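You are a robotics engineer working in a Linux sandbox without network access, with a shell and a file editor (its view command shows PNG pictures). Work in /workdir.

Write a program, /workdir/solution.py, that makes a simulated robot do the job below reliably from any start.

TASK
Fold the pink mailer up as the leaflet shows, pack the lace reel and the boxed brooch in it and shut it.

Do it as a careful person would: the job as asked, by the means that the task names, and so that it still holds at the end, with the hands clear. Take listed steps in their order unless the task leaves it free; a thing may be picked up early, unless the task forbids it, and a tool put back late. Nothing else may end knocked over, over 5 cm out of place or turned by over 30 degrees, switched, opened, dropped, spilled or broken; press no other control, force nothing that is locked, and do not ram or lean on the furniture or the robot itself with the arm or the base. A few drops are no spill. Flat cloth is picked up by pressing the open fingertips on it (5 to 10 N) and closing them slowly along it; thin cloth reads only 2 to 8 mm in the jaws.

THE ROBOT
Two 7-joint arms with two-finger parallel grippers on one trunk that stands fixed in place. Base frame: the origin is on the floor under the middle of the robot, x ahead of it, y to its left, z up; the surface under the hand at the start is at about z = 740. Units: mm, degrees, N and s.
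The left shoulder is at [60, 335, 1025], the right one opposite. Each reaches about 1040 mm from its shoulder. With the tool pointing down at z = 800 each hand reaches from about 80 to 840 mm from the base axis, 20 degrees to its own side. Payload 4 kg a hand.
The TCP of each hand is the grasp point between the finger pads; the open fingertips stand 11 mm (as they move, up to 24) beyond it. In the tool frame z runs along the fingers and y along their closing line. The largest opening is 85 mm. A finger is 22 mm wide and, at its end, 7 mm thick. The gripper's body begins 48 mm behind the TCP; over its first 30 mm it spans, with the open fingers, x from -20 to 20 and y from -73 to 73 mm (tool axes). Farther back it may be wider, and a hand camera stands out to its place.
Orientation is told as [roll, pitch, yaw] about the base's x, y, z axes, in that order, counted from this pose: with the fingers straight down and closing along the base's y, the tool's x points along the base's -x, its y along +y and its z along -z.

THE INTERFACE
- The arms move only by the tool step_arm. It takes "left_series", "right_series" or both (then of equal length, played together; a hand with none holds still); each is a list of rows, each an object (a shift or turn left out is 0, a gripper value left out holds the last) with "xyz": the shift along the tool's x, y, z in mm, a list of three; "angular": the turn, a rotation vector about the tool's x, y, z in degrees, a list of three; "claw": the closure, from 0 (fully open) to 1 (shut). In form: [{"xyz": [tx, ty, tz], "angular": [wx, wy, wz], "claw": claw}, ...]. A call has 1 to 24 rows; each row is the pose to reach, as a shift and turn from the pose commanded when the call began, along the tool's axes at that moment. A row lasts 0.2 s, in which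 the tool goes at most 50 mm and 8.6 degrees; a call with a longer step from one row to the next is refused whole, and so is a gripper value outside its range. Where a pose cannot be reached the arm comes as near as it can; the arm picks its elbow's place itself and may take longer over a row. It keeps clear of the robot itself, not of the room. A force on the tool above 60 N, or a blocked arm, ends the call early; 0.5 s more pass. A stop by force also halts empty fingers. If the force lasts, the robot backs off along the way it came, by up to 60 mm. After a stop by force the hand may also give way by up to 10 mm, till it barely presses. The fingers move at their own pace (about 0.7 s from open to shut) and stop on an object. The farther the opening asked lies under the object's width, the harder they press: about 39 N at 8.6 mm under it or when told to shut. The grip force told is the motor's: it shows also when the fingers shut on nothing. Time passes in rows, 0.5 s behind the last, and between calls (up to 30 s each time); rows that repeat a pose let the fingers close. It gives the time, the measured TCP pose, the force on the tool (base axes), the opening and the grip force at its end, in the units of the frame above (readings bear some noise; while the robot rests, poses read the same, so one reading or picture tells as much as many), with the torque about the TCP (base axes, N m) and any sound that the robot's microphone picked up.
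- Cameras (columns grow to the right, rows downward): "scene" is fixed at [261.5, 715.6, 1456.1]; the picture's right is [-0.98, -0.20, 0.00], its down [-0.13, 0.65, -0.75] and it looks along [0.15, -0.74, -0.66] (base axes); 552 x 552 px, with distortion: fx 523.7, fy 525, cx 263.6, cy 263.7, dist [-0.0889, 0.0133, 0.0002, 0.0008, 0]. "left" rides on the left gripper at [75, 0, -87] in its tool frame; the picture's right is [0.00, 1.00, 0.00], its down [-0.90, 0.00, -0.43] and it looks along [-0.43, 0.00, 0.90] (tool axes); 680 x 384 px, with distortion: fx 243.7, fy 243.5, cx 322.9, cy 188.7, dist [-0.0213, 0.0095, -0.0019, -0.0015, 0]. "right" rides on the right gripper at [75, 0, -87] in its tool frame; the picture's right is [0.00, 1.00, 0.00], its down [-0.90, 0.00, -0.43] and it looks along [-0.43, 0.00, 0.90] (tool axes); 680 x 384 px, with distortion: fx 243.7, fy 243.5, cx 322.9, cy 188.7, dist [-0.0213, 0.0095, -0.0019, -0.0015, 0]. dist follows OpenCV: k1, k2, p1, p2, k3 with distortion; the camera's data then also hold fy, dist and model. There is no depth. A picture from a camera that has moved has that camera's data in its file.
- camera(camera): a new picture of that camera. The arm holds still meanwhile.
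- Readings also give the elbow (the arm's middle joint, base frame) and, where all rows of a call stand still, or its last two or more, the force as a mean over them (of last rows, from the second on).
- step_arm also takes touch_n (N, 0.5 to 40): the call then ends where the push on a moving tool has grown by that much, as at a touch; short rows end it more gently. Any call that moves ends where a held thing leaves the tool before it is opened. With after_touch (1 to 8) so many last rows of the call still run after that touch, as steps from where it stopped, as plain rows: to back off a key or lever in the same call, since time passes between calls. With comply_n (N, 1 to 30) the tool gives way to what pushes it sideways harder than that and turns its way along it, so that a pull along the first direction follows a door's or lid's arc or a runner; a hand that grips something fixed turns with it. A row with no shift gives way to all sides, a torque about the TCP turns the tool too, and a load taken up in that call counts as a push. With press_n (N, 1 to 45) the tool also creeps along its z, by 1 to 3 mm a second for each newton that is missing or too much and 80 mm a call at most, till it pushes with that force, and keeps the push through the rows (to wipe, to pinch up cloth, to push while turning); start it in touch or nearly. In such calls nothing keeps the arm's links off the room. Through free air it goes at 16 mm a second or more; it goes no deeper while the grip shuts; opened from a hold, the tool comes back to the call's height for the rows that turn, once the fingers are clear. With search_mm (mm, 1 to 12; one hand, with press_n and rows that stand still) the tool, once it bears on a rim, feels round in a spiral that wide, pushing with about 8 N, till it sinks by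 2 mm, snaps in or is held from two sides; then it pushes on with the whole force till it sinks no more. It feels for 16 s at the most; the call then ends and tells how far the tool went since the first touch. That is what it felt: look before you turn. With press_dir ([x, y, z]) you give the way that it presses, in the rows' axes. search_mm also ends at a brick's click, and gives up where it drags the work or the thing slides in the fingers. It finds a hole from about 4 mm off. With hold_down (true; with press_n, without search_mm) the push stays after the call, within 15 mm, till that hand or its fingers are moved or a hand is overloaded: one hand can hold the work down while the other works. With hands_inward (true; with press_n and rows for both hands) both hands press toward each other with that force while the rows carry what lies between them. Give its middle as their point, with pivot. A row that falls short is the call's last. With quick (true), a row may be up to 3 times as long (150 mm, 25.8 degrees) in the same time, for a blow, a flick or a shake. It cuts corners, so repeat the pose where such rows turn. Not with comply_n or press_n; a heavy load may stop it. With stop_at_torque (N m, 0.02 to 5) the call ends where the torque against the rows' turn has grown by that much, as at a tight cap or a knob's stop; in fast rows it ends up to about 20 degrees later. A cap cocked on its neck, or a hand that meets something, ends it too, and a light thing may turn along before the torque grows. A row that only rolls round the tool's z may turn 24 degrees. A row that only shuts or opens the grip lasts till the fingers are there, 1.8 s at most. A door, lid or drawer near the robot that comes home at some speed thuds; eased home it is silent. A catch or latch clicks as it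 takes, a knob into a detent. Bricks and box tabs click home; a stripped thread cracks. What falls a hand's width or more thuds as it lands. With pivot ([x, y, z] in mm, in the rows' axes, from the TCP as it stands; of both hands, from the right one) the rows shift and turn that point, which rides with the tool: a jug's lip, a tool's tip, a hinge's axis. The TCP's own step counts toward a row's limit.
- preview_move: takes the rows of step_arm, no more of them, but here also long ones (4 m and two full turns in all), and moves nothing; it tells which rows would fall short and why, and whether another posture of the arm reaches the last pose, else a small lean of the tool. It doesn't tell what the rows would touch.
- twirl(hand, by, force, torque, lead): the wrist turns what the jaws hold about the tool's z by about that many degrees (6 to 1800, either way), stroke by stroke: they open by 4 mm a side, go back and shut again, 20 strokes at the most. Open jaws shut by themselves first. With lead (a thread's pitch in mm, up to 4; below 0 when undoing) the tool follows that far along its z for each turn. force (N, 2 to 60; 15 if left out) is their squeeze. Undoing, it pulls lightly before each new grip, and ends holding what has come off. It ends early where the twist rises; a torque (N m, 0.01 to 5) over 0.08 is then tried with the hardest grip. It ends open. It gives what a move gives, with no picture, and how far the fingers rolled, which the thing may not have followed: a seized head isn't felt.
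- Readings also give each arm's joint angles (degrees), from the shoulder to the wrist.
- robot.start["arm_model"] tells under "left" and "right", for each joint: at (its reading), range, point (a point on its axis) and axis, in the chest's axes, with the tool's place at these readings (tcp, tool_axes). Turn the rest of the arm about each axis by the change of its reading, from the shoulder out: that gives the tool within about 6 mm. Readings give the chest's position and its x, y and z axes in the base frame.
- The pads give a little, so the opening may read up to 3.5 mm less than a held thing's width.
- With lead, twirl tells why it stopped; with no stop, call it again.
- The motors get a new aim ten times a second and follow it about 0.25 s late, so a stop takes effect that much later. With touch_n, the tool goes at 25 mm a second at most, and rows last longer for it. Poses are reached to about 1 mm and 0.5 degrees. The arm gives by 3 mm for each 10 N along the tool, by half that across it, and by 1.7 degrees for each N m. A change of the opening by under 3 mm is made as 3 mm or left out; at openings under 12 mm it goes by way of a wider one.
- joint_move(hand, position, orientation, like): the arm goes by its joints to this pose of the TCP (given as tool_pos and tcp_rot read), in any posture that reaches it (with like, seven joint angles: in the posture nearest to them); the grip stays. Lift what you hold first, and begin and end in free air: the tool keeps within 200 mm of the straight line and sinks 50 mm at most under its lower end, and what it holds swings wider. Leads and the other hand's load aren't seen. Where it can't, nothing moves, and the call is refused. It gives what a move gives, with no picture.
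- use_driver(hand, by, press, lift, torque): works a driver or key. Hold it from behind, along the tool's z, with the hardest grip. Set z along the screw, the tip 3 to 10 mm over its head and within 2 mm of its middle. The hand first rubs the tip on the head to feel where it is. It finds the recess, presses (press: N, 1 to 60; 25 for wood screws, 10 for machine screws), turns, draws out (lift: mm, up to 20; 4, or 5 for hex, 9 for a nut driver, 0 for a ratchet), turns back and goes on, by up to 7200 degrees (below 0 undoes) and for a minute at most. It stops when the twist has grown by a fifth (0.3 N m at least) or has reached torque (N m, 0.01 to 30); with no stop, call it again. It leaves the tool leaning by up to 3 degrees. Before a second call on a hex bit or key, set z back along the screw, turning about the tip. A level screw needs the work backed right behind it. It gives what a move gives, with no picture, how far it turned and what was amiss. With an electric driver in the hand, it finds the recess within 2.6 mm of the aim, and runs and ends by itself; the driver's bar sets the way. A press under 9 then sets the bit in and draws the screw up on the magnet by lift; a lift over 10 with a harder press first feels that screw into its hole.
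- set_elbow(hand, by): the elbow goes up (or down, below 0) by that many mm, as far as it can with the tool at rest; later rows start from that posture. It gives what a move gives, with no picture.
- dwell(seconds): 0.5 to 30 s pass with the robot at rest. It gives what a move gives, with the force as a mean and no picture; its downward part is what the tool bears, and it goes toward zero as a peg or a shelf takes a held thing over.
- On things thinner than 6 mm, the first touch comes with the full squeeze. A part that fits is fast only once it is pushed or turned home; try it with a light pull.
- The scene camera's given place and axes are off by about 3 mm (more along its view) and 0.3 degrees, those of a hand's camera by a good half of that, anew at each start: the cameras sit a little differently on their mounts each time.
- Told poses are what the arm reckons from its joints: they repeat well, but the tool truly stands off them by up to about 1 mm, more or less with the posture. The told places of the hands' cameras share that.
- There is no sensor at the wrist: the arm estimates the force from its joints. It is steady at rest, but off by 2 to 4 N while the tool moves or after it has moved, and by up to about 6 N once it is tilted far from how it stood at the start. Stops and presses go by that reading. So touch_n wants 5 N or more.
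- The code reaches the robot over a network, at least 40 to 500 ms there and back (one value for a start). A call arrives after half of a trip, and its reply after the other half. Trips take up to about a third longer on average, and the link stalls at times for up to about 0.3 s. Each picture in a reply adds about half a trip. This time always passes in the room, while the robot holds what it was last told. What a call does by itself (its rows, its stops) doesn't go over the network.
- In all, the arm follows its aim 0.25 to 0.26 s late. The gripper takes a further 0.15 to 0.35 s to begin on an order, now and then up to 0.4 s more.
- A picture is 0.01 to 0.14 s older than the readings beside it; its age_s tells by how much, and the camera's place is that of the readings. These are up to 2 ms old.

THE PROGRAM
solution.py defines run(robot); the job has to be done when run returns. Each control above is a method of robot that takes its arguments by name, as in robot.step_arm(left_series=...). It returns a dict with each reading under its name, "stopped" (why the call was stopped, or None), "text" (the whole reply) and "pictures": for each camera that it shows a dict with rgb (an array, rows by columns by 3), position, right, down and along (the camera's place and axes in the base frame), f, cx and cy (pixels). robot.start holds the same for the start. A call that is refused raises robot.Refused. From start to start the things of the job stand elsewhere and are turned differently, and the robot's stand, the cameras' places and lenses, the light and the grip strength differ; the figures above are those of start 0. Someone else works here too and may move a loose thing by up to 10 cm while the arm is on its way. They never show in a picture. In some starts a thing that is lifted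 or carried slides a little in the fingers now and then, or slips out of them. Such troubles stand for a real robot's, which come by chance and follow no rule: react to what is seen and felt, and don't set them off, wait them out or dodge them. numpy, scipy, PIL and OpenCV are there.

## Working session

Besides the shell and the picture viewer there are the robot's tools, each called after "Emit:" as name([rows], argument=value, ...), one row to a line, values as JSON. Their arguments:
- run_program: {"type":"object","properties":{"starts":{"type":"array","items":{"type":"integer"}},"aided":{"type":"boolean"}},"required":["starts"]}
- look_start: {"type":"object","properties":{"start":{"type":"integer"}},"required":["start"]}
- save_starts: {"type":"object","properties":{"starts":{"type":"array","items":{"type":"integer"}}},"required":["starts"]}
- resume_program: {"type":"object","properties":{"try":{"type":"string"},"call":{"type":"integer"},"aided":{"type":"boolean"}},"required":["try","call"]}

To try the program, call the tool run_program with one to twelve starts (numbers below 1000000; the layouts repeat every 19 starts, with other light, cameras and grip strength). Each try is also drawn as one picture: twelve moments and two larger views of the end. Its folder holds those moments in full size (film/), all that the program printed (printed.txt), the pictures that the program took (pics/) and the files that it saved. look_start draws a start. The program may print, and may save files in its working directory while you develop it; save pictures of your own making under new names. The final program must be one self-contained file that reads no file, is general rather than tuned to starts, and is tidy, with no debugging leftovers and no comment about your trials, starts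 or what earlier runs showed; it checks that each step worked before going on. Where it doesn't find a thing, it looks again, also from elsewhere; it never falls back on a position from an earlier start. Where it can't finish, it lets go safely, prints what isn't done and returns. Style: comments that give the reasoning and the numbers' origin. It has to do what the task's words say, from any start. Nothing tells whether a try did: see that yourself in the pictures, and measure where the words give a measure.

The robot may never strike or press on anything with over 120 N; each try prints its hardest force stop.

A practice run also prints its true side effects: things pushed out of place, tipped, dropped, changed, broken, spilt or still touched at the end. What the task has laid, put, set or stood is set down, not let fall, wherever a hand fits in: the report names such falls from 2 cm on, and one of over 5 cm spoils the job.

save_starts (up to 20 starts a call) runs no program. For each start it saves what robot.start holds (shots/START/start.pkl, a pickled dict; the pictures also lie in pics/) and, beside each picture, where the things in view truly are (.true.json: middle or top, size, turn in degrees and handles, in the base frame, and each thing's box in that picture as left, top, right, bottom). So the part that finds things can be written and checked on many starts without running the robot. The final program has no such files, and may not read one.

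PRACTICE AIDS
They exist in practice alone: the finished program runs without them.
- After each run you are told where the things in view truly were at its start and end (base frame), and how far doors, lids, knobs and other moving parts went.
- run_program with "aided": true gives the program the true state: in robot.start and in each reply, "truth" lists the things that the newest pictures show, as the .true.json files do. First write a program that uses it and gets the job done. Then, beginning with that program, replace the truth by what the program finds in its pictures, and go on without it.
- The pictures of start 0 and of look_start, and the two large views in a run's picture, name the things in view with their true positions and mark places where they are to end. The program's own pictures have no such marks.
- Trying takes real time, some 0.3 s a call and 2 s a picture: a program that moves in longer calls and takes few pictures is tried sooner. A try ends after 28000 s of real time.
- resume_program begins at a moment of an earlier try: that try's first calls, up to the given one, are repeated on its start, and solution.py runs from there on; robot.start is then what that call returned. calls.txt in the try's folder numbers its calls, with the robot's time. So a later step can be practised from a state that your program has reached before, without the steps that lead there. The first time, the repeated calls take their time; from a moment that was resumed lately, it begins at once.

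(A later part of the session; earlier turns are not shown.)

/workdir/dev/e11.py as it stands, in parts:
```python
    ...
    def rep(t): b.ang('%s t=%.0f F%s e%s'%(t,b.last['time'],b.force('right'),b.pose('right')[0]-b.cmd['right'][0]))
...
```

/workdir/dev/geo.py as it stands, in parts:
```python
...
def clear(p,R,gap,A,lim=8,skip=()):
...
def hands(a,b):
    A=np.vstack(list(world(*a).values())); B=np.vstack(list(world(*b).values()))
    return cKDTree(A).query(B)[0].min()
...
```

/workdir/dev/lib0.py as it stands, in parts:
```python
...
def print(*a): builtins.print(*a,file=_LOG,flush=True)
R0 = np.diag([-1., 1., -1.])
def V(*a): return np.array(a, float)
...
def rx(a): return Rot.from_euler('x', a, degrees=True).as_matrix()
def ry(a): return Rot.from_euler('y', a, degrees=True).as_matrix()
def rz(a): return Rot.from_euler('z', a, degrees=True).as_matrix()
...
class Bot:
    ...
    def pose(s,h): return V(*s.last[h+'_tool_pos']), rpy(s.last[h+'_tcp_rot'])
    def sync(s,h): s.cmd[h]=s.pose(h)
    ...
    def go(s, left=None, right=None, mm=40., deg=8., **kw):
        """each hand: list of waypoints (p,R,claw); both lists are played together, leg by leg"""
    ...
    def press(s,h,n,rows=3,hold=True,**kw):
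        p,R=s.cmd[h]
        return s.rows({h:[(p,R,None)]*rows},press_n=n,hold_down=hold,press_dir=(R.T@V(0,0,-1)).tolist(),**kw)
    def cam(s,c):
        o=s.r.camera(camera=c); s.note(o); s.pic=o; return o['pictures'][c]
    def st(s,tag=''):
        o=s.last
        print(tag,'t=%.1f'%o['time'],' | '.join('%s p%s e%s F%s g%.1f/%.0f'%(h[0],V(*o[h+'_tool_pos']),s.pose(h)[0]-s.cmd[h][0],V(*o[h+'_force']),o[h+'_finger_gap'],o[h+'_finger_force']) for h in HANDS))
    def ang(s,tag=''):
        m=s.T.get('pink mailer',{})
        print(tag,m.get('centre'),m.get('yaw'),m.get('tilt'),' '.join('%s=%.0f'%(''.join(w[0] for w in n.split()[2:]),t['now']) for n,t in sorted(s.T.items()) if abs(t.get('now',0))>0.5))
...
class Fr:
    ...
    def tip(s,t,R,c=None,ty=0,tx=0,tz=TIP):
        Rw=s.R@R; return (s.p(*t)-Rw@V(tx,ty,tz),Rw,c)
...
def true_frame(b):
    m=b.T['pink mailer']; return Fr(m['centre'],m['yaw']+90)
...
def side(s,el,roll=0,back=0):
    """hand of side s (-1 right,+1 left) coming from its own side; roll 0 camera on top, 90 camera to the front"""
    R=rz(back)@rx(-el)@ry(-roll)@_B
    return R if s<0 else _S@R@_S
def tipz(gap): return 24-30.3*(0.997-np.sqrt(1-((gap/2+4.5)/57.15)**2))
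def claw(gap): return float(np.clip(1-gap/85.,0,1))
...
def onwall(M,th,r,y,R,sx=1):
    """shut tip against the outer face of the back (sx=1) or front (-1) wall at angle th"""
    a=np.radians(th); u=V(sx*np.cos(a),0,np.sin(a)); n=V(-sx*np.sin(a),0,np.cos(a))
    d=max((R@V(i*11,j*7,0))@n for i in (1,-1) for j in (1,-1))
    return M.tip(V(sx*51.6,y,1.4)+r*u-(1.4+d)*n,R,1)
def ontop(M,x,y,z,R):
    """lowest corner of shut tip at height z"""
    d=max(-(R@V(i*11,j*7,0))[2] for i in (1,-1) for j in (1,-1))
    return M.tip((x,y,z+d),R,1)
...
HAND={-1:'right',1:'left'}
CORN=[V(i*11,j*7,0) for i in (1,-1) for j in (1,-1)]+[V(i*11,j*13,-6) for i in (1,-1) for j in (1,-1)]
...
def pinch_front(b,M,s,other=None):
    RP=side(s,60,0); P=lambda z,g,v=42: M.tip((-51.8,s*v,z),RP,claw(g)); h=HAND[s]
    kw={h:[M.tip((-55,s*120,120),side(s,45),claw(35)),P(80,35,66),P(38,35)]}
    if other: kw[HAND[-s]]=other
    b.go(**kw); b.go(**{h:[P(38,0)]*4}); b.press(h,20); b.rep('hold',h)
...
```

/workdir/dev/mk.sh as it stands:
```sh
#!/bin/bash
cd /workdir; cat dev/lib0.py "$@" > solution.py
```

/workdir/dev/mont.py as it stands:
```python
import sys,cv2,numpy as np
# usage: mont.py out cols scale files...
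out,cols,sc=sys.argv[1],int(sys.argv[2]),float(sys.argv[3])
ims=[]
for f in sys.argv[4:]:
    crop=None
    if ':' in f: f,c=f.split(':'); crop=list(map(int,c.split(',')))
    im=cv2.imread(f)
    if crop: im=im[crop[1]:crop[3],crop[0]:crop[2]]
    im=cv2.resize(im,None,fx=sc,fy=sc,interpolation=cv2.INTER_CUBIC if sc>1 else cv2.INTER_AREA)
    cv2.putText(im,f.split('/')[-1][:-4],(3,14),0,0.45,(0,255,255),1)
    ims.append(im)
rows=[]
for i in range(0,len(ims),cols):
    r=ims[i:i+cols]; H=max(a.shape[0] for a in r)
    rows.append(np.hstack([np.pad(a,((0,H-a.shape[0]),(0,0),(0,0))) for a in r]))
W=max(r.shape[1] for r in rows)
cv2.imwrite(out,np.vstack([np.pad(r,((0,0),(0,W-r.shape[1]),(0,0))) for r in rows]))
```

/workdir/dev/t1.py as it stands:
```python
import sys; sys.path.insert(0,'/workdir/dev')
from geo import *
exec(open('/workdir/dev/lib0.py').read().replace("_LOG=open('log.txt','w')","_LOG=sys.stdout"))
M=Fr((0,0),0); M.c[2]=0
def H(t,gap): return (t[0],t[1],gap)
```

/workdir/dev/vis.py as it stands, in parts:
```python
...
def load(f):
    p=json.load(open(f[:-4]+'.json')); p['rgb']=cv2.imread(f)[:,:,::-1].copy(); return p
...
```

```bash
cd /workdir
cat dev/e7.py; echo; cat dev/e11.py; echo; cat dev/e12.py; echo; cat dev/e22.py; for r in 019 020 031 032; do echo == $r; cut -c1-200 runs/${r}_start0/log.txt | tail -16; done
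```

```text
def carry(b,M,M2):
    def at(F,s,c,z): return F.tip((s*(64+c),s*(135+c),z),R0,1)
    b.go(left=[at(M,1,9,40),at(M,1,9,4)],right=[at(M,-1,9,40),at(M,-1,9,4)])
    b.go(left=[at(M,1,9,-.5),at(M,1,1.5,-.5)],right=[at(M,-1,9,-.5),at(M,-1,1.5,-.5)],mm=8); b.st('in')
    n=max(2,int(abs(M2.yaw-M.yaw)/5)+1,int(np.linalg.norm(M2.c-M.c)/20)+1)
    Fs=[Fr(M.c+(M2.c-M.c)*k/n,M.yaw+(M2.yaw-M.yaw)*k/n) for k in range(1,n+1)]
    b.go(left=[at(F,1,1.5,-.5) for F in Fs]+[at(M2,1,1.5,-.5),at(M2,1,8,0),at(M2,1,8,40)],right=[at(F,-1,1.5,-.5) for F in Fs]+[at(M2,-1,1.5,-.5),at(M2,-1,8,0),at(M2,-1,8,40)]); b.st('out'); b.ang()
def run(robot):
    b=Bot(robot); M=true_frame(b); b.ang()
    M1=Fr((400,0),-25); carry(b,M,M1); b.cam('scene'); b.ang()
    carry(b,true_frame(b),Fr((338,-20),0)); b.cam('scene'); b.ang(); M=true_frame(b)
    RT=ry(-10)@rz(-90)@R0
    T=lambda x,z: M.tip((x,35,z),RT,1,ty=-7)
    RL=side(1,30)
    b.go(right=[T(200,80),T(280,20),T(280,3)],left=[M.tip((-25,110,70),side(1,60),1,tx=-11),M.tip((-25,80,50),RL,1,tx=-11),M.tip((-25,55,6),RL,1,tx=-11)])
    b.press('left',25); b.st('hold'); b.ang()
    b.go(right=[T(278,-1.5),T(266.5,-1.5)],mm=4); b.st('in'); b.ang()
    def arc(a,r): return T(51.6+r*np.cos(np.radians(a)),r*np.sin(np.radians(a))-0.5)
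    b.go(right=[arc(2,214.5),arc(5,214),arc(10,214)],mm=8); b.st('10'); b.ang()
    b.go(right=[arc(a,213) for a in (15,20,25,30)],mm=20); b.st('30'); b.ang()
    b.go(right=[arc(a,212) for a in (35,40,45,50)],mm=20); b.st('50'); b.ang(); b.cam('scene')
    b.go(right=[arc(50,240)],mm=20); b.st('free'); b.ang(); b.cam('scene')

def onarc(M,a,r,y,R,th):
    """shut tip behind a flap of direction th, contact at polar (a,r) about the back crease"""
    a=np.radians(a); t=np.radians(th); n=V(-np.sin(t),0,np.cos(t))
    d=max((R@V(i*11,j*7,0))@n for i in (1,-1) for j in (1,-1))
    return M.tip(V(51.6+r*np.cos(a),y,1.4+r*np.sin(a))-d*n,R,1)
def run(robot):
    b=Bot(robot); M=Fr((337.3,-17),-1); b.cam('scene')
    def rep(t): b.ang('%s t=%.0f F%s e%s'%(t,b.last['time'],b.force('right'),b.pose('right')[0]-b.cmd['right'][0]))
    b.go(right=[ontop(M,235,-66,0,side(-1,50)),ontop(M,228,-58,10,side(-1,42))],mm=15); rep('under')
    W=[onarc(M,a,r,-55,side(-1,el,ro),th) for a,r,el,ro,th in [(15,175,40,5,22),(25,175,38,15,33),(40,175,36,30,50),(55,175,35,45,67),(70,175,35,60,83),(85,175,35,75,99),(100,175,35,88,115),(112,175,35,95,128)]]
    b.go(right=W[:3]); rep(40)
    b.go(right=W[3:5]); rep(70)
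    b.go(right=W[5:]); rep(112); b.cam('scene')
    b.go(right=W[6:2:-1]+[onarc(M,45,178,-55,side(-1,35,45),55)]); rep('rest')
    RH=side(1,55,90)
    b.go(right=(b.cmd['right'][0]+V(10,-70,20),None),left=(b.cmd['left'][0]+V(0,10,35),None)); b.sync('left')
    RF=ry(-10)@R0
    F=lambda x,z: M.tip((x,45,z),RF,1,tx=-11)
    b.go(left=[ontop(M,0,175,25,RH),ontop(M,0,175,15,RH),ontop(M,0,175,5,RH)],right=[M.tip((-60,-120,150),side(-1,70,90),1),F(-125,60),F(-124,-22)])
    b.press('left',25); b.st('hold'); rep('hold')
    b.go(right=[F(-106.5,-22),F(-105.5,-12),F(-102.8,-2),F(-98,8),F(-92,17)],mm=12); rep('f40')
    W=[onwall(M,th,48,45,RF,-1) for th in (70,85,100,115,130,145,158)]
    b.go(right=W); rep('f158'); b.cam('scene')
    b.go(right=[W[-1]]*12); rep('held')
    b.go(right=W[-2::-1]+[F(-100,90)]); rep('free')
    P=[(45,100,10,45,30),(55,85,12,55,30),(68,68,15,65,28),(82,55,15,78,22),(100,48,18,90,12),(115,48,22,90,5),(130,48,28,90,0),(145,48,35,90,0),(158,48,40,90,0)]
    W=[onwall(M,th,r,-55,side(-1,el,ro,bk)) for th,r,el,ro,bk in P]
    b.go(right=[M.tip((-40,-150,120),side(-1,60,90),1),M.tip((150,-140,70),side(-1,20,50,25),1),onwall(M,33,110,-70,side(-1,10,45,30))]); rep('behind'); b.cam('scene')
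    b.go(right=W[:4]); rep('b82')
    b.go(right=W[4:]); rep('b158'); b.cam('scene')
    b.go(right=[W[-1]]*12); rep('held')
    b.go(right=W[-2:1:-1]); rep('free'); b.cam('scene'); b.ang()

def run(robot):
    b=Bot(robot); M=Fr((337.3,-17),-1); b.cam('scene'); rep=b.rep
    b.go(right=(b.cmd['right'][0]+V(10,-70,20),None),left=(b.cmd['left'][0]+V(0,10,35),None)); b.sync('left')
    RH=side(1,50,0); H2=lambda z: M.tip((0,162,z),RH,claw(70),tx=-11,tz=tipz(70))
    b.go(left=[M.tip((0,170,60),side(1,55,60),1),H2(30),H2(5)],right=[M.tip((170,-130,80),side(-1,15,45,25),1),onwall(M,33,110,-70,side(-1,10,45,30))])
    b.press('left',30); b.st('hold'); rep('hold')
    P=[(45,100,10,45,30),(55,85,12,55,30),(68,68,15,65,28),(82,55,15,78,22),(100,48,18,90,12),(115,48,22,90,5),(130,48,28,90,0),(145,48,35,90,0),(158,48,40,90,0)]
    W=[onwall(M,th,r,-55,side(-1,el,ro,bk)) for th,r,el,ro,bk in P]
    b.go(right=W[:2]); rep('b55')
    b.go(right=W[2:4]); rep('b82')
    b.go(right=W[4:6]); rep('b115')
    b.go(right=W[6:]); rep('b158'); b.cam('scene')
    b.go(right=[W[-1]]*12); rep('held')
    b.go(right=W[-2:1:-1]); rep('free')
    RF=ry(-10)@R0
    F=lambda x,z: M.tip((x,-28,z),RF,1,tx=-11)
    b.go(left=(b.cmd['left'][0]+V(0,10,35),None),right=(b.cmd['right'][0]+V(15,-100,20),None)); b.sync('left')
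    R3=side(1,55,90,-18)
    b.go(left=[M.tip((10,150,60),R3,1),ontop(M,20,50,25,R3),ontop(M,20,50,5,R3)],right=[M.tip((-20,-170,130),side(-1,60,90),1),F(-125,60),F(-124,-22)])
    b.press('left',30); b.st('hold'); rep('hold'); b.cam('scene')
    b.go(right=[F(-106.5,-22),F(-105.5,-12),F(-102.8,-2),F(-98,8),F(-92,17)],mm=12); rep('f40')
    W=[onwall(M,th,48,-28,ry(-10)@side(-1,el,90),-1) for th,el in ((70,85),(85,78),(100,72),(115,66),(130,60),(145,60),(158,60))]
    b.go(right=W); rep('f158'); b.cam('scene')
    b.go(right=[W[-1]]*12); rep('held')
    b.go(right=W[-2::-1]+[F(-100,90)]); rep('free'); b.cam('right'); b.cam('scene'); b.ang()

def run(robot):
    b=Bot(robot); b.cam('scene'); M=true_frame(b); b.ang(); rep=b.rep
    R3=side(1,55,90,0)
    b.go(left=(b.cmd['left'][0]+V(0,5,15),None)); b.sync('left')
    b.go(left=[ontop(M,30,50,15,R3),ontop(M,30,50,5,R3)]); b.press('left',25)
    def W(th,dz=0):
        p,R,c=onwall(M,th,54,-28,ry(-10)@side(-1,65,90),-1); return (p-V(0,0,dz),R,c)
    b.go(right=[M.tip((-100,-160,90),side(-1,60,60),1),M.tip((-100,-28,75),ry(-10)@side(-1,65,90),1),W(70),W(90),W(110),W(130),W(145,4)]); rep('145')
    for th,dz in ((152,9),(158,12),(164,15),(170,17)):
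        b.go(right=W(th,dz),mm=5); rep(th)
        if b.force('right')[2]>46: break
    b.cam('scene'); b.dw(4); rep('held')
    b.go(right=[W(150),W(130),W(110),W(90),W(70),W(60)]); rep('free')
    b.go(left=(b.cmd['left'][0]+V(0,30,85),None),right=M.tip((-90,-120,120),side(-1,60,90),1)); b.sync('left')
    RH=side(1,50,0); H2=lambda z: M.tip((0,170,z),RH,claw(70),tx=-11,tz=tipz(70)); M=true_frame(b)
    b.go(left=[M.tip((0,175,80),side(1,55,60),1),H2(30),H2(5)],right=[M.tip((40,-190,100),side(-1,40,90),1),M.tip((130,-150,70),side(-1,20,80,15),1),onwall(M,60,52,-100,side(-1,20,80,15))])
    b.press('left',30)
    def W(th,el,bk=0,dz=0):
        p,R,c=onwall(M,th,54,-55,side(-1,el,90,bk)); return (p-V(0,0,dz),R,c)
    b.go(right=[W(65,20,22),W(82,20,22),W(100,22,12),W(115,28,5),W(130,35),W(145,45,0,4)]); rep('b145')
    for th,dz in ((152,9),(158,12),(164,15),(170,17)):
        b.go(right=W(th,50,0,dz),mm=5); rep(th)
        if b.force('right')[2]>46: break
    b.cam('scene'); b.dw(4); rep('held')
    b.go(right=[W(150,45),W(130,35),W(115,28,5),W(100,22,12),W(82,20,22),W(65,20,22)]); rep('free'); b.cam('scene'); b.ang()
== 019
40 t=42 F[0.1 2.7 2. ] e[ 1.1  0.1 -0.4] [337.0, -17.0, 741.0] -91.0 0 bw=21 l=33 tf=1
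70 t=44 F[1.7 1.7 3.7] e[ 1.   0.5 -0.6] [337.0, -17.0, 741.0] -91.0 0 bw=47 l=35 tf=2
112 t=46 F[1.3 2.3 5.9] e[ 0.4  0.6 -0.2] [337.0, -17.0, 741.0] -91.0 0 bw=89 llw=-18 l=34 tf=2
rest t=49 F[-1.8  1.2  3. ] e[-0.1  0.6 -1.3] [337.0, -17.0, 741.0] -91.0 0 bw=40 llw=-5 l=16 tf=1
hold t=56.3 l p[340.1 171.5 763.8] e[0. 0. 0.] F[-1.9  4.1 23.9] g0.0/31 | r p[199.8  31.4 739.1] e[ 0.7  1.  -0.6] F[-0.2 -0.9  1.9] g0.0/28
hold t=56 F[-0.2 -0.9  1.9] e[ 0.7  1.  -0.6] [337.0, -16.0, 742.0] -91.0 0 bw=40 llw=-5 l=16 tf=1
f40 t=58 F[-9.8 -4.   1. ] e[-4.2 -0.8 -2.1] [354.0, -10.0, 783.0] -87.0 16 bw=39 fw=8 liw=8 llw=-5 lwt=8 l=16 tf=1
f158 t=61 F[-7.1 -0.5  6.4] e[-2.5  1.3  0.9] [410.0, -6.0, 741.0] -72.0 0 bw=37 fw=82 lbe=1 lfe=-1 liw=1 llw=-5 lwt=-1 l=15 tf=1
held t=64 F[-6.6 -0.7  6.3] e[-2.3  1.2  0.9] [410.0, -6.0, 742.0] -72.0 0 bw=37 fw=82 lbe=1 lfe=-1 liw=1 llw=-5 lwt=-1 l=15 tf=1
free t=67 F[-0.9 -1.3  1.5] e[ 0.8  1.1 -0.3] [410.0, -6.0, 742.0] -72.0 0 bw=37 fw=45 lbe=1 lfe=-1 liw=2 llw=-5 low=-1 l=15 row=1 tf=1
behind t=71 F[-0.9  4.6  3.9] e[ 0.4  0.5 -0.3] [410.0, -6.0, 742.0] -72.0 0 bw=37 fw=45 lbe=1 lfe=-1 liw=1 llw=-5 low=-1 l=15 row=1 tf=1
b82 t=74 F[-0.9  4.1  2.9] e[ 1.   0.3 -0.8] [410.0, -6.0, 742.0] -72.0 0 bw=37 fw=45 lbe=1 lfe=-1 liw=1 llw=-5 low=-1 l=15 row=1 tf=1
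b158 t=77 F[0.6 1.7 3.7] e[ 0.8  0.3 -0.3] [410.0, -6.0, 742.0] -72.0 0 bw=37 fw=29 lbe=1 lfe=-1 liw=1 llw=-5 lwt=-1 l=15 rfe=-2 row=1 tf=1
held t=81 F[-0.1  1.4  4. ] e[ 0.6  0.3 -0.3] [410.0, -6.0, 742.0] -72.0 0 bw=37 fw=29 lbe=1 lfe=-1 liw=1 llw=-5 lwt=-1 l=15 rfe=-2 row=1 tf=1
free t=84 F[-1.6  4.7  3.5] e[ 0.4  0.7 -0.2] [410.0, -6.0, 742.0] -72.0 0 bw=37 fw=35 lbe=1 lfe=-1 liw=1 llw=-5 lwt=-1 l=15 rfe=-2 row=1 tf=1
 [410.0, -6.0, 742.0] -72.0 0 bw=37 fw=35 lbe=1 lfe=-1 liw=1 llw=-5 lwt=-1 l=15 rfe=-2 row=1 tf=1
== 020
hold t=56.2 l p[340.  146.3 761.4] e[0. 0. 0.] F[ 1.1  3.9 27. ] g72.3/10 | r p[ 499.6 -110.7  794.8] e[ 0.7 -0.4  0.9] F[-1.3  3.3  4.2] g0.0/29
hold t=56 F[-1.3  3.3  4.2] e[ 0.7 -0.4  0.9] [337.0, -16.0, 742.0] -91.0 0 bw=40 liw=1 llw=-5 lwt=-1 l=16 tf=1
b55 t=58 F[-0.8  4.7  2.4] e[ 0.6 -0.3  0.6] [337.0, -16.0, 742.0] -91.0 0 bw=50 liw=1 llw=-5 lwt=-1 l=16 tf=1
b82 t=59 F[1.9 4.7 4.4] e[ 1.8 -0.5  0.9] [337.0, -16.0, 742.0] -91.0 0 bw=80 liw=1 llw=-5 lwt=-1 l=16 tf=1
b115 t=61 F[2.1 2.9 3.7] e[ 1.5 -0.1  0.4] [335.0, -16.0, 742.0] -92.0 0 bw=108 liw=1 llw=-5 lwt=-1 l=16 tf=1
b158 t=63 F[10.8  2.2 19.9] e[7.6 1.2 7.2] [334.0, -16.0, 741.0] -92.0 0 bw=140 lbe=-5 liw=1 llw=-5 lwt=-1 l=16 rbe=-5 tf=1
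held t=66 F[ 7.   0.5 15.8] e[5.7 0.1 5.7] [334.0, -16.0, 741.0] -93.0 0 bw=143 lbe=-18 liw=1 llw=-5 lwt=-1 l=16 rbe=-17 row=1 tf=1
free t=69 F[-1.6  4.8  2.1] e[0.8 0.1 0.5] [334.0, -16.0, 742.0] -93.0 0 bw=81 lbe=-5 liw=1 llw=-5 lwt=-1 l=16 rbe=-2 tf=1
  stopped: stopped in row 3 (left hand): the held thing left the tool; the commanded pose is now the 
hold t=77.5 l p[353.7  46.4 763.9] e[0. 0. 0.] F[-2.6  5.7 27.5] g0.0/28 | r p[197.4 -43.1 739.6] e[-0.4 -0.5 -0.1] F[-1.  -0.3  1.6] g0.0/28
hold t=78 F[-1.  -0.3  1.6] e[-0.4 -0.5 -0.1] [334.0, -15.0, 741.0] -92.0 0 bw=81 lbe=-5 liw=1 llw=-5 lwt=-1 l=16 rbe=-2 tf=1
f40 t=80 F[-8.2 -2.8  1.9] e[-3.8 -2.   0.2] [337.0, -16.0, 741.0] -91.0 0 bw=80 fw=40 lbe=-5 liw=1 llw=-5 lwt=-1 l=16 rbe=-2 tf=1
f158 t=84 F[-17.6  -2.2  28.5] e[-8.4  0.3 10.3] [338.0, -17.0, 741.0] -91.0 0 bw=80 fw=140 lbe=-5 lfe=-11 liw=1 llw=-5 lwt=-1 l=16 rbe=-2 rfe=-11 tf=1
held t=88 F[-16.   -2.4  27.5] e[-7.5 -0.   9.8] [338.0, -17.0, 741.0] -90.0 0 bw=80 fw=141 lbe=-5 lfe=-13 liw=1 llw=-5 lwt=-1 l=16 rbe=-2 rfe=-13 tf=1
free t=90 F[-0.1  0.6  0.2] e[-0.7 -0.1  0.9] [339.0, -17.0, 741.0] -90.0 0 bw=80 fw=81 lbe=-5 liw=1 llw=-5 lwt=-1 l=16 rbe=-2 tf=1
 [339.0, -17.0, 741.0] -90.0 0 bw=80 fw=81 lbe=-5 liw=1 llw=-5 lwt=-1 l=16 rbe=-2 tf=1
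== 031
 [339.0, -17.0, 741.0] -90.0 0 bw=80 fw=81 lbe=-5 liw=1 llw=-5 lwt=-1 l=16 rbe=-2
  NEAR right 214
  OFF right [-89.3   2.6  42.4] time: 96.7
left_tool_pos: [367.5, 47.1, 763.9]
left_tcp_rot: [-35.3, -0.4, 7.9]
left_force: [-2.6, 5.2, 26.2]
left_still pressing with: 25
left_ft_torque: [-0.13, 0.05, 0.12]
left_finger_gap: 0.0
left_finger_force: 28.5
left_joint angles: [-4.8, 50.5, -34.8, 133.5, 23.0, -15.0, 133.8]
left_elbow: [3 [1.1, 51.9, -86.2, 144.9, 94.8, 54.0, 28.3]
== 032
 [457.0, -13.0, 741.0] -90.0 0 bw=74 fw=81 lbe=-5 liw=1 lwt=-1 l=15 rbe=-2
145 t=113 F[-7.2 -2.   7.8] e[-2.6 -0.7  2.9] [462.0, -9.0, 741.0] -93.0 0 bw=73 fw=140 lbe=-5 lfe=-9 liw=1 lwt=-1 l=15 rbe=-2 rfe=-9
152 t=114 F[-7.9 -4.4 16.1] e[-1.8 -1.   6.8] [462.0, -9.0, 741.0] -93.0 0 bw=73 fw=148 lbe=-5 lfe=-30 liw=1 lwt=-1 l=15 rbe=-2 rfe=-30
158 t=116 F[-5.  -3.5 16.6] e[-0.9 -1.2  6.3] [462.0, -9.0, 741.0] -93.0 0 bw=73 fw=159 lbe=-5 lfe=-69 liw=1 lwt=-1 l=15 rbe=-2 rfe=-66
164 t=117 F[-10.2  -6.5  32.9] e[-2.8 -0.8 14.1] [462.0, -9.0, 741.0] -93.0 0 bw=73 fw=160 lbe=-5 lfe=-74 liw=1 lwt=-1 l=15 rbe=-2 rfe=-66
  OFF right [-4.3 -0.8 21.9] time: 118.1
left_tool_pos: [487.5, 51.1, 764.1]
left_tcp_rot: [-35.4, -0.5, 0.0]
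left_force: [-4.0, 7.2, 24.6]
left_still pressing with: 25
left_ft_torque: [-0.37, 0.01, 0.15]
left_finger_gap: 0.0
left_finger_force: 28.6
left_joint angles: [-19.5, 64.0, -53.0, 107.2, 36.3, 18.6, 138.0]
left_elbow: [ [-20.6, 78.0, -82.8, 118.7, 96.5, 55.5, 81.0]
```

```bash
cd /workdir; python3 - <<'E'
import json,glob
for n in range(19):
    T={}
    for f in glob.glob(f'shots/{n}/pics/*.true.json'):
        for t in json.load(open(f))['things']: T[t['name']]=t
    m=T.get('pink mailer')
    print(n, m and (m['centre'],m['yaw']+90), [(k,v.get('centre')) for k,v in T.items() if 'mailer' not in k])
E
python3 dev/mont.py v/a.png 5 0.5 $(for n in 0 1 2 3 4 5 6 7 8 9 10 11 12 13 14 15 16 17 18; do ls shots/$n/pics/*scene.png; done)
```

```text
0 ([376.0, -24.0, 741.0], -1.0) [('lace reel', [366.0, 316.0, 749.0]), ('boxed brooch', [427.0, -339.0, 749.0])]
1 ([472.0, 30.0, 741.0], -3.0) [('lace reel', [445.0, 295.0, 749.0]), ('boxed brooch', [456.0, -354.0, 749.0])]
2 ([392.0, 73.0, 741.0], -48.0) [('lace reel', [313.0, 259.0, 749.0]), ('boxed brooch', [352.0, -366.0, 749.0])]
3 ([433.0, 31.0, 741.0], -4.0) [('lace reel', [435.0, 324.0, 749.0]), ('boxed brooch', [514.0, -252.0, 749.0])]
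4 ([507.0, -117.0, 741.0], 36.0) [('lace reel', [497.0, 167.0, 749.0]), ('boxed brooch', [546.0, -477.0, 749.0])]
5 ([477.0, -24.0, 741.0], 38.0) [('lace reel', [390.0, 309.0, 749.0]), ('boxed brooch', [442.0, -300.0, 749.0])]
6 ([518.0, -63.0, 741.0], -18.0) [('lace reel', [492.0, 275.0, 749.0]), ('boxed brooch', [463.0, -378.0, 749.0])]
7 ([546.0, -148.0, 741.0], 126.0) [('lace reel', [450.0, 214.0, 749.0]), ('boxed brooch', [515.0, -442.0, 749.0])]
8 ([473.0, -64.0, 741.0], -57.0) [('lace reel', [383.0, 232.0, 749.0]), ('boxed brooch', [447.0, -428.0, 749.0])]
9 ([370.0, -171.0, 741.0], 4.0) [('lace reel', [332.0, 230.0, 749.0]), ('boxed brooch', [375.0, -455.0, 749.0]), ('cream t-shirt', [643.0, -740.0, 772.0])]
10 ([441.0, -13.0, 741.0], 5.0) [('lace reel', [442.0, 272.0, 749.0]), ('boxed brooch', [518.0, -357.0, 749.0])]
11 ([477.0, 93.0, 741.0], 2.0) [('lace reel', [453.0, 445.0, 749.0]), ('boxed brooch', [527.0, -248.0, 749.0])]
12 ([390.0, -80.0, 741.0], -14.0) [('lace reel', [410.0, 203.0, 749.0]), ('boxed brooch', [384.0, -476.0, 749.0])]
13 ([443.0, 12.0, 741.0], -35.0) [('lace reel', [470.0, 228.0, 749.0]), ('boxed brooch', [508.0, -358.0, 749.0])]
14 ([547.0, -11.0, 741.0], 32.0) [('lace reel', [544.0, 324.0, 749.0]), ('boxed brooch', [564.0, -288.0, 749.0])]
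15 ([471.0, -109.0, 741.0], 2.0) [('lace reel', [468.0, 169.0, 749.0]), ('boxed brooch', [509.0, -442.0, 749.0])]
16 ([348.0, 75.0, 741.0], -9.0) [('lace reel', [335.0, 386.0, 749.0]), ('boxed brooch', [368.0, -290.0, 749.0])]
17 ([367.0, -170.0, 741.0], -17.0) [('lace reel', [389.0, 207.0, 749.0]), ('boxed brooch', [427.0, -451.0, 749.0])]
18 ([453.0, 60.0, 741.0], 5.0) [('lace reel', [420.0, 344.0, 749.0]), ('boxed brooch', [457.0, -352.0, 749.0])]
```

View /workdir/v/a.png

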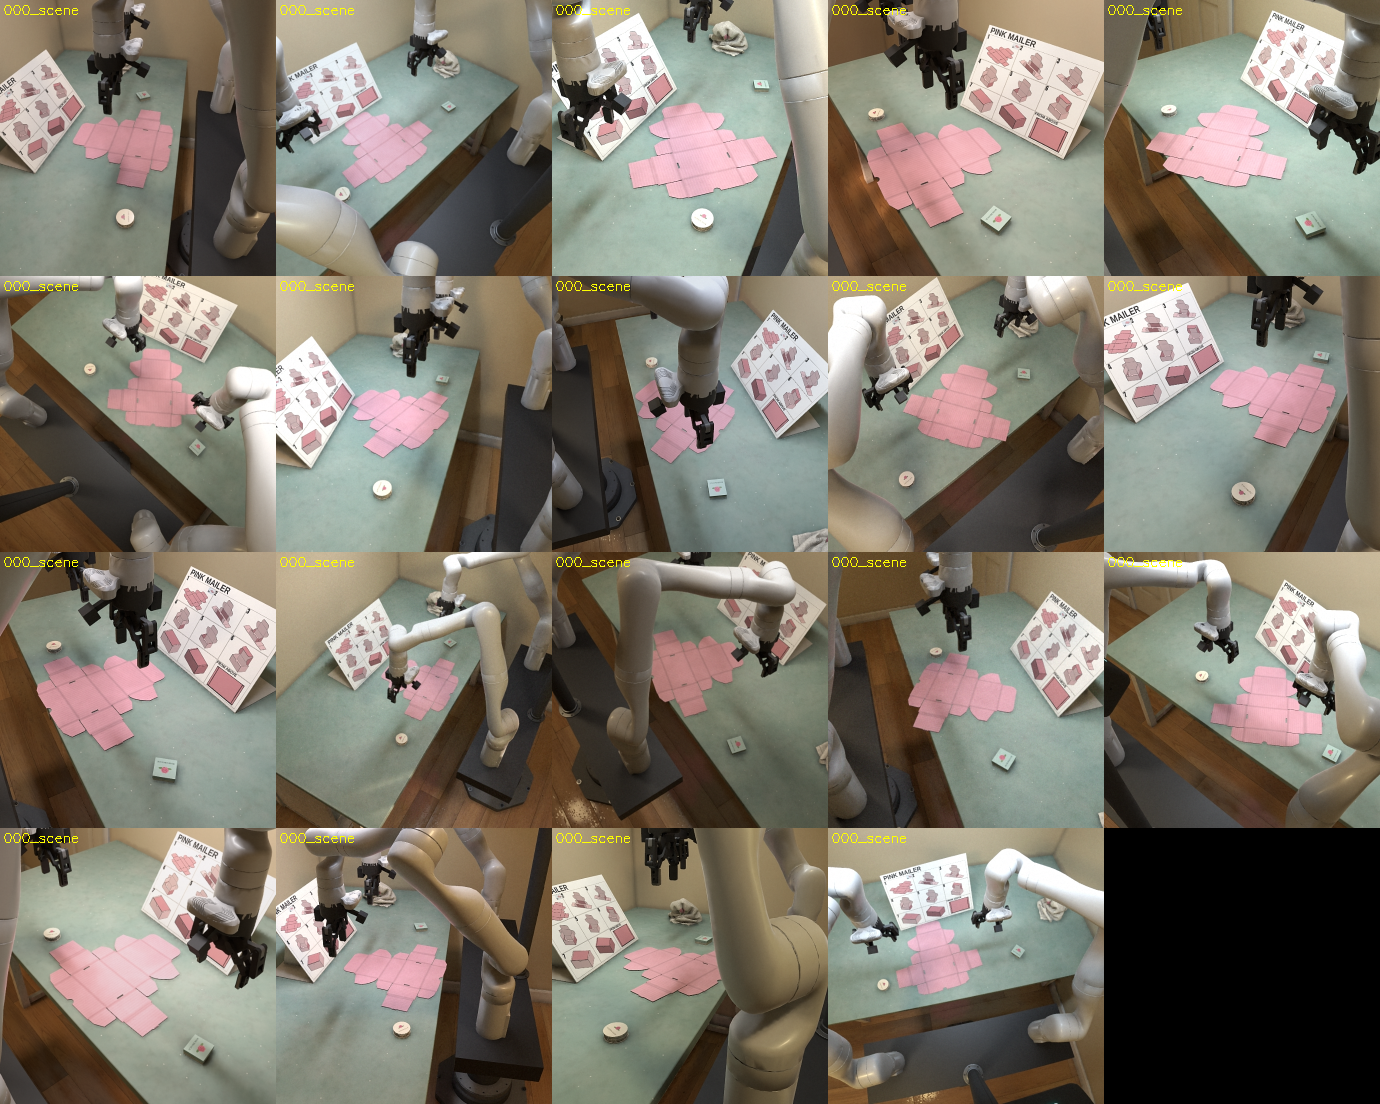

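```bash
cd /workdir; cat > /tmp/t.py <<'E'
exec(open('/workdir/dev/t1.py').read())
print('front lift/overfold')
for bk in (0,20):
  RL=side(1,50,90,bk); L=H(ontop(M,28,12,2.8,RL),0)
  for th,R in ((0,ry(8)@R0),(60,R0),(100,ry(-5)@side(-1,80,90)),(130,ry(-10)@side(-1,70,90)),(159,ry(-10)@side(-1,65,90))):
    A=dict(fw=th,lfe=-70*(th>150),rfe=-70*(th>150)); r=H(onwall(M,th,52,-26,R,-1) if th else M.tip((-113.5,-26,0),R,1,tx=-11),0)
    print(bk,th,'hands %.0f'%hands(L,r),'| L',clear(*L,A,skip=('base',)),'| R',clear(*r,A))
print('pinch back')
L=H(M.tip((-51.8,42,38),side(1,60,0),1),3)
for el,y,z in ((20,-62,28),(22,-62,26),(18,-62,30),(25,-64,22)):
  r=H(M.tip((51.6,y,z),side(-1,el,0),1),3); print(el,y,z,'hands %.0f'%hands(L,r),clear(*r,dict(fw=90,bw=90,lfe=-35,rfe=-35)))
for bw,x,y,g in ((55,78,-135,85),(55,78,-110,85),(55,78,-90,85),(55,70,-85,85),(55,45,-85,85),(70,35,-85,85),(55,76,-80,60),(70,60,-80,50),(80,54,-75,35),(88,52,-65,20)):
  r=H(M.tip((x,y,26),side(-1,22,0),1,tz=tipz(g)),g); print(bw,x,y,g,clear(*r,dict(fw=90,bw=bw,lfe=-35,rfe=-35)))
for bw in (50,55,60,70,80):
  Q=ry(90-bw); c=V(51.6,0,1.4); p,R,_=M.tip((51.6,-64,38),side(-1,25,0),1)
  for g in (30,):
    print('rot',bw,clear(c+Q@(p-c),Q@R,g,dict(fw=90,bw=bw,lfe=-35,rfe=-35)))
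E
python3 /tmp/t.py
```

```text
front lift/overfold
0 0 hands 39 | L pad-table 3 | R pad-table 0, pad-fw -1
0 60 hands 43 | L pad-table 3 | R pad-fw -1
0 100 hands 57 | L pad-table 3 | R pad-fw -0
0 130 hands 42 | L pad-table 3 | R pad-fw -0
0 159 hands 30 | L pad-table 3, link-fw 3, link-lfe 5 | R pad-fw 0, link-rfe 2
20 0 hands 74 | L pad-table 3, pad-bw 7 | R pad-table 0, pad-fw -1
20 60 hands 64 | L pad-table 3, pad-bw 7 | R pad-fw -1
20 100 hands 61 | L pad-table 3, pad-bw 7 | R pad-fw -0
20 130 hands 48 | L pad-table 3, pad-bw 7 | R pad-fw -0
20 159 hands 33 | L pad-table 3, pad-bw 7 | R pad-fw 0, link-rfe 2
pinch back
20 -62 28 hands 124 pad-bw 0, pad-rbe 0, link-rbe 4, palm-rbe 2, cam-rlw 5
22 -62 26 hands 124 pad-bw 0, pad-rbe 0, link-rbe 4, palm-rbe 2, cam-rlw 2
18 -62 30 hands 124 pad-bw 0, pad-rbe 0, link-rbe 4, palm-rbe 3, block-riw 7
25 -64 22 hands 126 pad-bw 0, pad-rbe 0, link-rbe 4, palm-rbe 2, cam-rlw -1
55 78 -135 85 
55 78 -110 85 
55 78 -90 85 
55 70 -85 85 block-riw 8
55 45 -85 85 pad-rbe 2, block-riw 6
70 35 -85 85 pad-rbe 7, link-rbe 8, block-riw 6
55 76 -80 60 
70 60 -80 50 
80 54 -75 35 
88 52 -65 20 pad-bw 8, pad-rbe 7, palm-rbe 4, cam-rlw 4
rot 50 pad-table 6, link-table 3, palm-rlw 6, cam-rlw 5
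rot 55 palm-rlw 6, cam-rlw 5
rot 60 palm-rlw 6, cam-rlw 5
rot 70 palm-rlw 6, cam-rlw 5
rot 80 palm-rlw 6, cam-rlw 5
```

```bash
cd /workdir; cat > dev/s2.py <<'E'
def front(b,M):
    RL=side(1,52,90,12); RF=ry(8)@R0
    F=lambda x,z,R=RF: M.tip((x,-26,z),R,1,tx=-11)
    b.go(left=[ontop(M,28,30,120,RL),ontop(M,28,12,25,RL),ontop(M,28,12,5,RL)],right=[F(-128,120),F(-126,25),F(-124,6)]); b.press('left',30); b.rep('hold')
    arc=lambda a,r: F(-51.6-r*np.cos(np.radians(a)),r*np.sin(np.radians(a))-1.5)
    b.go(right=[F(-122,-1.5),F(-114,-1.5),F(-106.5,-1.5),F(-106.5,-1.5),arc(6,55),arc(15,55),arc(28,55),arc(42,54)],mm=20); b.rep('f42')
    def W(th,el,lean,dz=0,r=52):
        p,R,c=onwall(M,th,r,-26,ry(-lean)@side(-1,el,90),-1); return (p-V(0,0,dz),R,c)
    b.go(right=[W(60,90,0,r=48),W(80,85,3,r=48),W(100,80,6,r=50),W(120,72,10),W(140,65,10,2)],mm=25); b.rep('f140')
    b.go(right=[W(152,65,10,8),W(160,65,10,10)],mm=6); b.rep('f160'); b.dw(4); b.rep('held'); b.cam('scene')
    b.go(right=[W(150,65,10),W(130,68,10),W(110,72,10),W(90,75,10),W(70,75,10),M.tip((-85,-26,90),side(-1,75,90),1)]); b.rep('free')
def roll(b,M,s,a,c0,other=None):
    """holder on side s tips the blank about its own edge"""
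    o=HAND[s]; p,R=b.pose(o); b.cmd[o]=(p,R); c=M.p(0,s*c0,2); Q=M.R@rx(-s*a)@M.R.T
    kw={o:[(c+Q@(p+V(0,0,2)-c),Q@R)]}
    if other: kw[HAND[-s]]=other
    b.go(**kw,deg=4); return p,R
def back(b,M):
    RB=side(-1,38,0,-12)
    b.go(left=(b.cmd['left'][0]+V(0,15,85),None)); b.sync('left')
    pinch_front(b,M,1,[M.tip((-20,-150,130),side(-1,60,45),1),M.tip((150,-140,90),RB,1),ontop(M,238,-105,25,RB)])
    M=true_frame(b)
    p,R=roll(b,M,1,12,126,ontop(M,238,-95,2,RB)); b.rep('rolled')
    b.go(right=ontop(M,238,-56,2,RB)); b.rep('under'); b.cam('right')
    b.go(left=(p,R),deg=4); b.press('left',20); b.rep('down')
    c=M.p(51.6,0,1.4); p,R=b.cmd['right']
    def A(a,ro):
        Q=M.R@ry(-a)@M.R.T; t=c+Q@(p+R[:,2]*24-c); Rn=Q@R@rz(ro)
        return (t-Rn[:,2]*24,Rn,1)
    b.go(right=[A(8,0),A(20,0)]); b.rep('20')
    b.go(right=[A(a,0) for a in (35,50,65)]); b.rep('65')
    b.go(right=[A(a,0) for a in (80,95,104)]); b.rep('104'); b.cam('scene')
    b.go(right=[A(a,0) for a in (90,75,60,45)]); b.rep('rest')
    b.go(right=(b.cmd['right'][0]+M.R@V(0,-75,0),None))
def pinch_back(b,M,s=-1,bw=56):
    h=HAND[s]; c=V(51.6,0,1.4)
    def P(th,v,g): Q=ry(90-th); return M.tip(c+Q@V(0,s*v,31),Q@side(s,21,0),claw(g))
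    b.go(**{h:[M.tip((130,s*170,110),side(s,30,-20),claw(44)),P(bw,150,44),P(bw,72,44)]}); b.rep('in',h); b.cam(h)
    b.go(**{h:[P(70,70,30),P(90,65,20),P(90,64,0),P(90,64,0),P(90,64,0),P(90,64,0)]},deg=6); b.press(h,20); b.rep('hold',h); b.st()
def ear(b,M,s,sx,pre=[],z=14,u0=84):
    h=HAND[s]; R=side(s,28,0,-sx*(16 if sx>0 else 10))
    def P(a,r):
        a=np.radians(a); u=V(-sx*np.sin(a),s*np.cos(a),0); n=V(-sx*np.cos(a),-s*np.sin(a),0)
        c=max((R@k for k in CORN),key=lambda c:c@n)
        t=V(sx*53,s*79.8,0)+r*u-1.4*n-c; t[2]=z
        return M.tip(t,R,1)
    Q=lambda u,v,z=z: M.tip((sx*u,s*v,z),R,1)
    b.go(**{h:pre+[Q(u0,150,25),Q(u0-2,112)]+[P(a,r) for a,r in ((10,40),(35,39))]},mm=30); b.rep('35',h)
    b.go(**{h:[P(a,r) for a,r in ((60,37),(85,35),(110,34),(130,33),(150,32),(165,32))]},mm=30); b.rep('in',h)
    b.go(**{h:[P(a,r) for a,r in ((165,32),(150,32),(125,33),(100,34))]+[Q(22,105),Q(22,145,22)]},mm=30); b.rep('out',h)
E
cat > dev/e25.py <<'E'
def run(robot):
    b=Bot(robot); M=true_frame(b); b.ang()
    front(b,M); M=true_frame(b); back(b,M); M=true_frame(b); pinch_back(b,M)
E
dev/mk.sh dev/s2.py dev/e25.py
```

```text
(no output)
```

Emit:
run_program(starts=[0], aided=true)

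```text
start 0: the program crashed; ended at 44 s after 20 calls; force stops 0; side effects: mailer is still touched; mailer front is still touched; picture: runs/035_start0/film.png
truly, at the start (base frame, mm): pink mailer middle [376.0, -24.0, 741.0], turned -91.0 degrees; lace reel middle [366.0, 316.0, 749.0], turned -76.0 degrees; pink mailer inside top [380.0, -24.0, 743.0], turned -91.0 degrees; boxed brooch middle [427.0, -339.0, 749.0], turned 124.0 degrees; pink mailer right back ear middle [455.0, -128.0, 741.0], turned to 0.0 degrees (shut 90.0, open 0.0); pink mailer right inner wall middle [373.0, -208.0, 741.0], turned to -0.0 degrees (shut 90.0, open 0.0); pink mailer right lid wing middle [538.0, -122.0, 741.0], turned to 0.0 degrees (shut 90.0, open 0.0); pink mailer right wall top middle [373.0, -174.0, 741.0], turned to -0.0 degrees (shut 90.0, open 0.0); pink mailer left inner wall middle [379.0, 160.0, 741.0], turned to -0.0 degrees (shut 90.0, open 0.0); pink mailer left wall top middle [378.0, 126.0, 741.0], turned to -0.0 degrees (shut 90.0, open 0.0); pink mailer left back ear middle [459.0, 77.0, 741.0], turned to 0.0 degrees (shut 90.0, open 0.0); pink mailer left outer wall middle [378.0, 91.0, 741.0], turned to -0.0 degrees (shut 90.0, open 0.0); pink mailer right outer wall middle [374.0, -139.0, 741.0], turned to -0.0 degrees (shut 90.0, open 0.0); pink mailer left lid wing middle [542.0, 68.0, 741.0], turned to 0.0 degrees (shut 90.0, open 0.0); pink mailer left front ear middle [296.0, 80.0, 741.0], turned to -0.0 degrees (shut 90.0, open 0.0); pink mailer back wall middle [459.0, -26.0, 741.0], turned to -0.0 degrees (shut 90.0, open 0.0)
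truly, at the end (base frame, mm): pink mailer middle [377.0, -24.0, 742.0], turned -90.0 degrees; lace reel middle [366.0, 316.0, 749.0], turned -76.0 degrees; pink mailer inside top [381.0, -24.0, 743.0], turned -90.0 degrees; boxed brooch middle [427.0, -339.0, 749.0], turned 124.0 degrees; pink mailer left front ear middle [295.0, 78.0, 742.0], turned to 0.1 degrees (shut 90.0, open 0.0); pink mailer front wall middle [295.0, -25.0, 741.0], turned to 0.1 degrees (shut 90.0, open 0.0); pink mailer left outer wall middle [376.0, 91.0, 742.0], turned to 0.1 degrees (shut 90.0, open 0.0); pink mailer left wall top middle [376.0, 126.0, 742.0], turned to -0.0 degrees (shut 90.0, open 0.0); pink mailer left inner wall middle [376.0, 160.0, 742.0], turned to -0.0 degrees (shut 90.0, open 0.0); pink mailer left back ear middle [458.0, 79.0, 742.0], turned to 0.0 degrees (shut 90.0, open 0.0); pink mailer back wall middle [461.0, -23.0, 742.0], turned to -0.0 degrees (shut 90.0, open 0.0); pink mailer right front ear middle [297.0, -127.0, 742.0], turned to 0.0 degrees (shut 90.0, open 0.0); pink mailer right outer wall middle [378.0, -139.0, 742.0], turned to 0.2 degrees (shut 90.0, open 0.0); pink mailer right back ear middle [460.0, -126.0, 742.0], turned to 0.1 degrees (shut 90.0, open 0.0); pink mailer right lid wing middle [543.0, -118.0, 742.0], turned to 0.1 degrees (shut 90.0, open 0.0); pink mailer lid middle [542.0, -22.0, 742.0], turned to -0.0 degrees (shut 90.0, open 0.0)
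truly, parts that move: pink mailer right back ear turns from 90 (shut) to 0 (open) degrees: 0 at the start, 0 to 0.1 on the way, 0.1 at the end; pink mailer right inner wall turns from 90 (shut) to 0 (open) degrees: -0 at the start, -0 to -0 on the way, -0 at the end; pink mailer right lid wing turns from 90 (shut) to 0 (open) degrees: 0 at the start, 0 to 0.1 on the way, 0.1 at the end; pink mailer right wall top turns from 90 (shut) to 0 (open) degrees: -0 at the start, -0 to -0 on the way, -0 at the end; pink mailer left inner wall turns from 90 (shut) to 0 (open) degrees: -0 at the start, -0 to -0 on the way, -0 at the end; pink mailer left wall top turns from 90 (shut) to 0 (open) degrees: -0 at the start, -0 to -0 on the way, -0 at the end; pink mailer left back ear turns from 90 (shut) to 0 (open) degrees: 0 at the start, 0 to 0.1 on the way, 0 at the end; pink mailer left outer wall turns from 90 (shut) to 0 (open) degrees: -0 at the start, -0 to 0.2 on the way, 0.1 at the end
Traceback (most recent call last):
  File "solution.py", line 249, in run
    front(b,M); M=true_frame(b); back(b,M); M=true_frame(b); pinch_back(b,M)
                                 ~~~~^^^^^
  File "solution.py", line 228, in back
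    b.go(right=[A(a,0) for a in (80,95,104)]); b.rep('104'); b.cam('scene')
    ~~~~^^^^^^^^^^^^^^^^^^^^^^^^^^^^^^^^^^^^^
  File "solution.py", line 78, in go
    return s.rows(out,**kw)
           ~~~~~~^^^^^^^^^^
  File "solution.py", line 61, in rows
    if np.linalg.norm(e)>20: print('  OFF',h,e,s.last['text'][:300],s.last[h+'_joint angles']); raise RuntimeError('off')
                                                                                                ^^^^^^^^^^^^^^^^^^^^^^^^^
RuntimeError: off
```

```bash
cd /workdir; dev/L
```

```text
/workdir/runs/035_start0
 [376.0, -24.0, 741.0] -91.0 0 
hold t=5 F[-0.7  0.6  1. ] e[-0.4  0.   0.2] [376.0, -24.0, 741.0] -91.0 0 
f42 t=7 F[-1.4  0.2 -1.5] e[-0.2 -0.2  0.6] [378.0, -25.0, 741.0] -90.0 0 
f140 t=10 F[-0.3 -0.1  1.7] e[-0.   0.3 -0.1] [378.0, -25.0, 741.0] -90.0 0 
f160 t=12 F[-0.1  0.1  3. ] e[-0.4  0.3  0.1] [378.0, -25.0, 741.0] -90.0 0 
held t=16 F[-0.2  0.   2.6] e[-0.5  0.3  0.3] [378.0, -26.0, 741.0] -90.0 0 
free t=20 F[-0.7 -0.1  0.7] e[-0.1  0.4  0.4] [378.0, -26.0, 741.0] -90.0 0 
hold t=32 F[ 0.4  2.5 -0.7] e[0. 0. 0.] [378.0, -24.0, 742.0] -90.0 0 
rolled t=33 F[-0.6  1.6  4.9] e[ 0.1 -1.4  0.6] [378.0, -24.0, 742.0] -90.0 0 
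under t=35 F[-1.9  0.8  5.5] e[-0.5 -0.6  0.5] [377.0, -24.0, 742.0] -89.0 0 
down t=38 F[-1.4  0.8  5.7] e[-0.5 -0.6  0.4] [377.0, -24.0, 742.0] -89.0 0 
20 t=40 F[-0.8  1.   3.5] e[ 0.3 -0.6  0.4] [377.0, -24.0, 742.0] -90.0 0 
  NEAR right 242
65 t=42 F[-0.2  1.7  5.7] e[-0.  -0.2  0.1] [377.0, -24.0, 742.0] -90.0 0 
  NEAR right 215
  OFF right [114.6  -0.3   6.1] time: 43.4
left_tool_pos: [326.0, 27.3, 769.0]
left_tcp_rot: [-0.4, 30.4, 89.4]
left_force: [-2.3, 1.7, 19.1]
left_still pressing with: 20
left_ft_torque: [-0.26, -0.01, 0.09]
left_finger_gap: 0.0
left_finger_force: 31.0
left_joint angles: [-1.6, 49.6, -42.4, 132.9, -23.7, -9.0, 89.4]
left_elbow: [3 [-44.6, 90.3, -59.3, 144.9, 33.0, -53.9, 137.5]
```

```bash
cd /workdir; head -8 runs/035_start0/calls.txt; cat > dev/e26.py <<'E'
def run(robot):
    b=Bot(robot); b.cam('scene'); M=true_frame(b); b.ang(); RF=ry(8)@R0
    F=lambda x,z,R=RF: M.tip((x,-26,z),R,1,tx=-11)
    arc=lambda a,r: F(-51.6-r*np.cos(np.radians(a)),r*np.sin(np.radians(a))-1.5)
    b.go(right=[F(-122,-1.5),F(-116,-1.5)]); b.rep('down'); b.cam('right')
    for w in [F(-106.5,-1.5),F(-103,-1.5),arc(4,52),arc(8,52),arc(12,52),arc(18,52),arc(28,52),arc(42,52)]:
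        b.go(right=w,mm=20); b.rep('w')
E
dev/mk.sh dev/s2.py dev/e26.py
```

```text
1 3.5 s step_arm
2 5.0 s step_arm
3 7.4 s step_arm
4 9.7 s step_arm
5 11.6 s step_arm
6 16.4 s dwell
7 16.7 s camera
8 19.9 s step_arm
```

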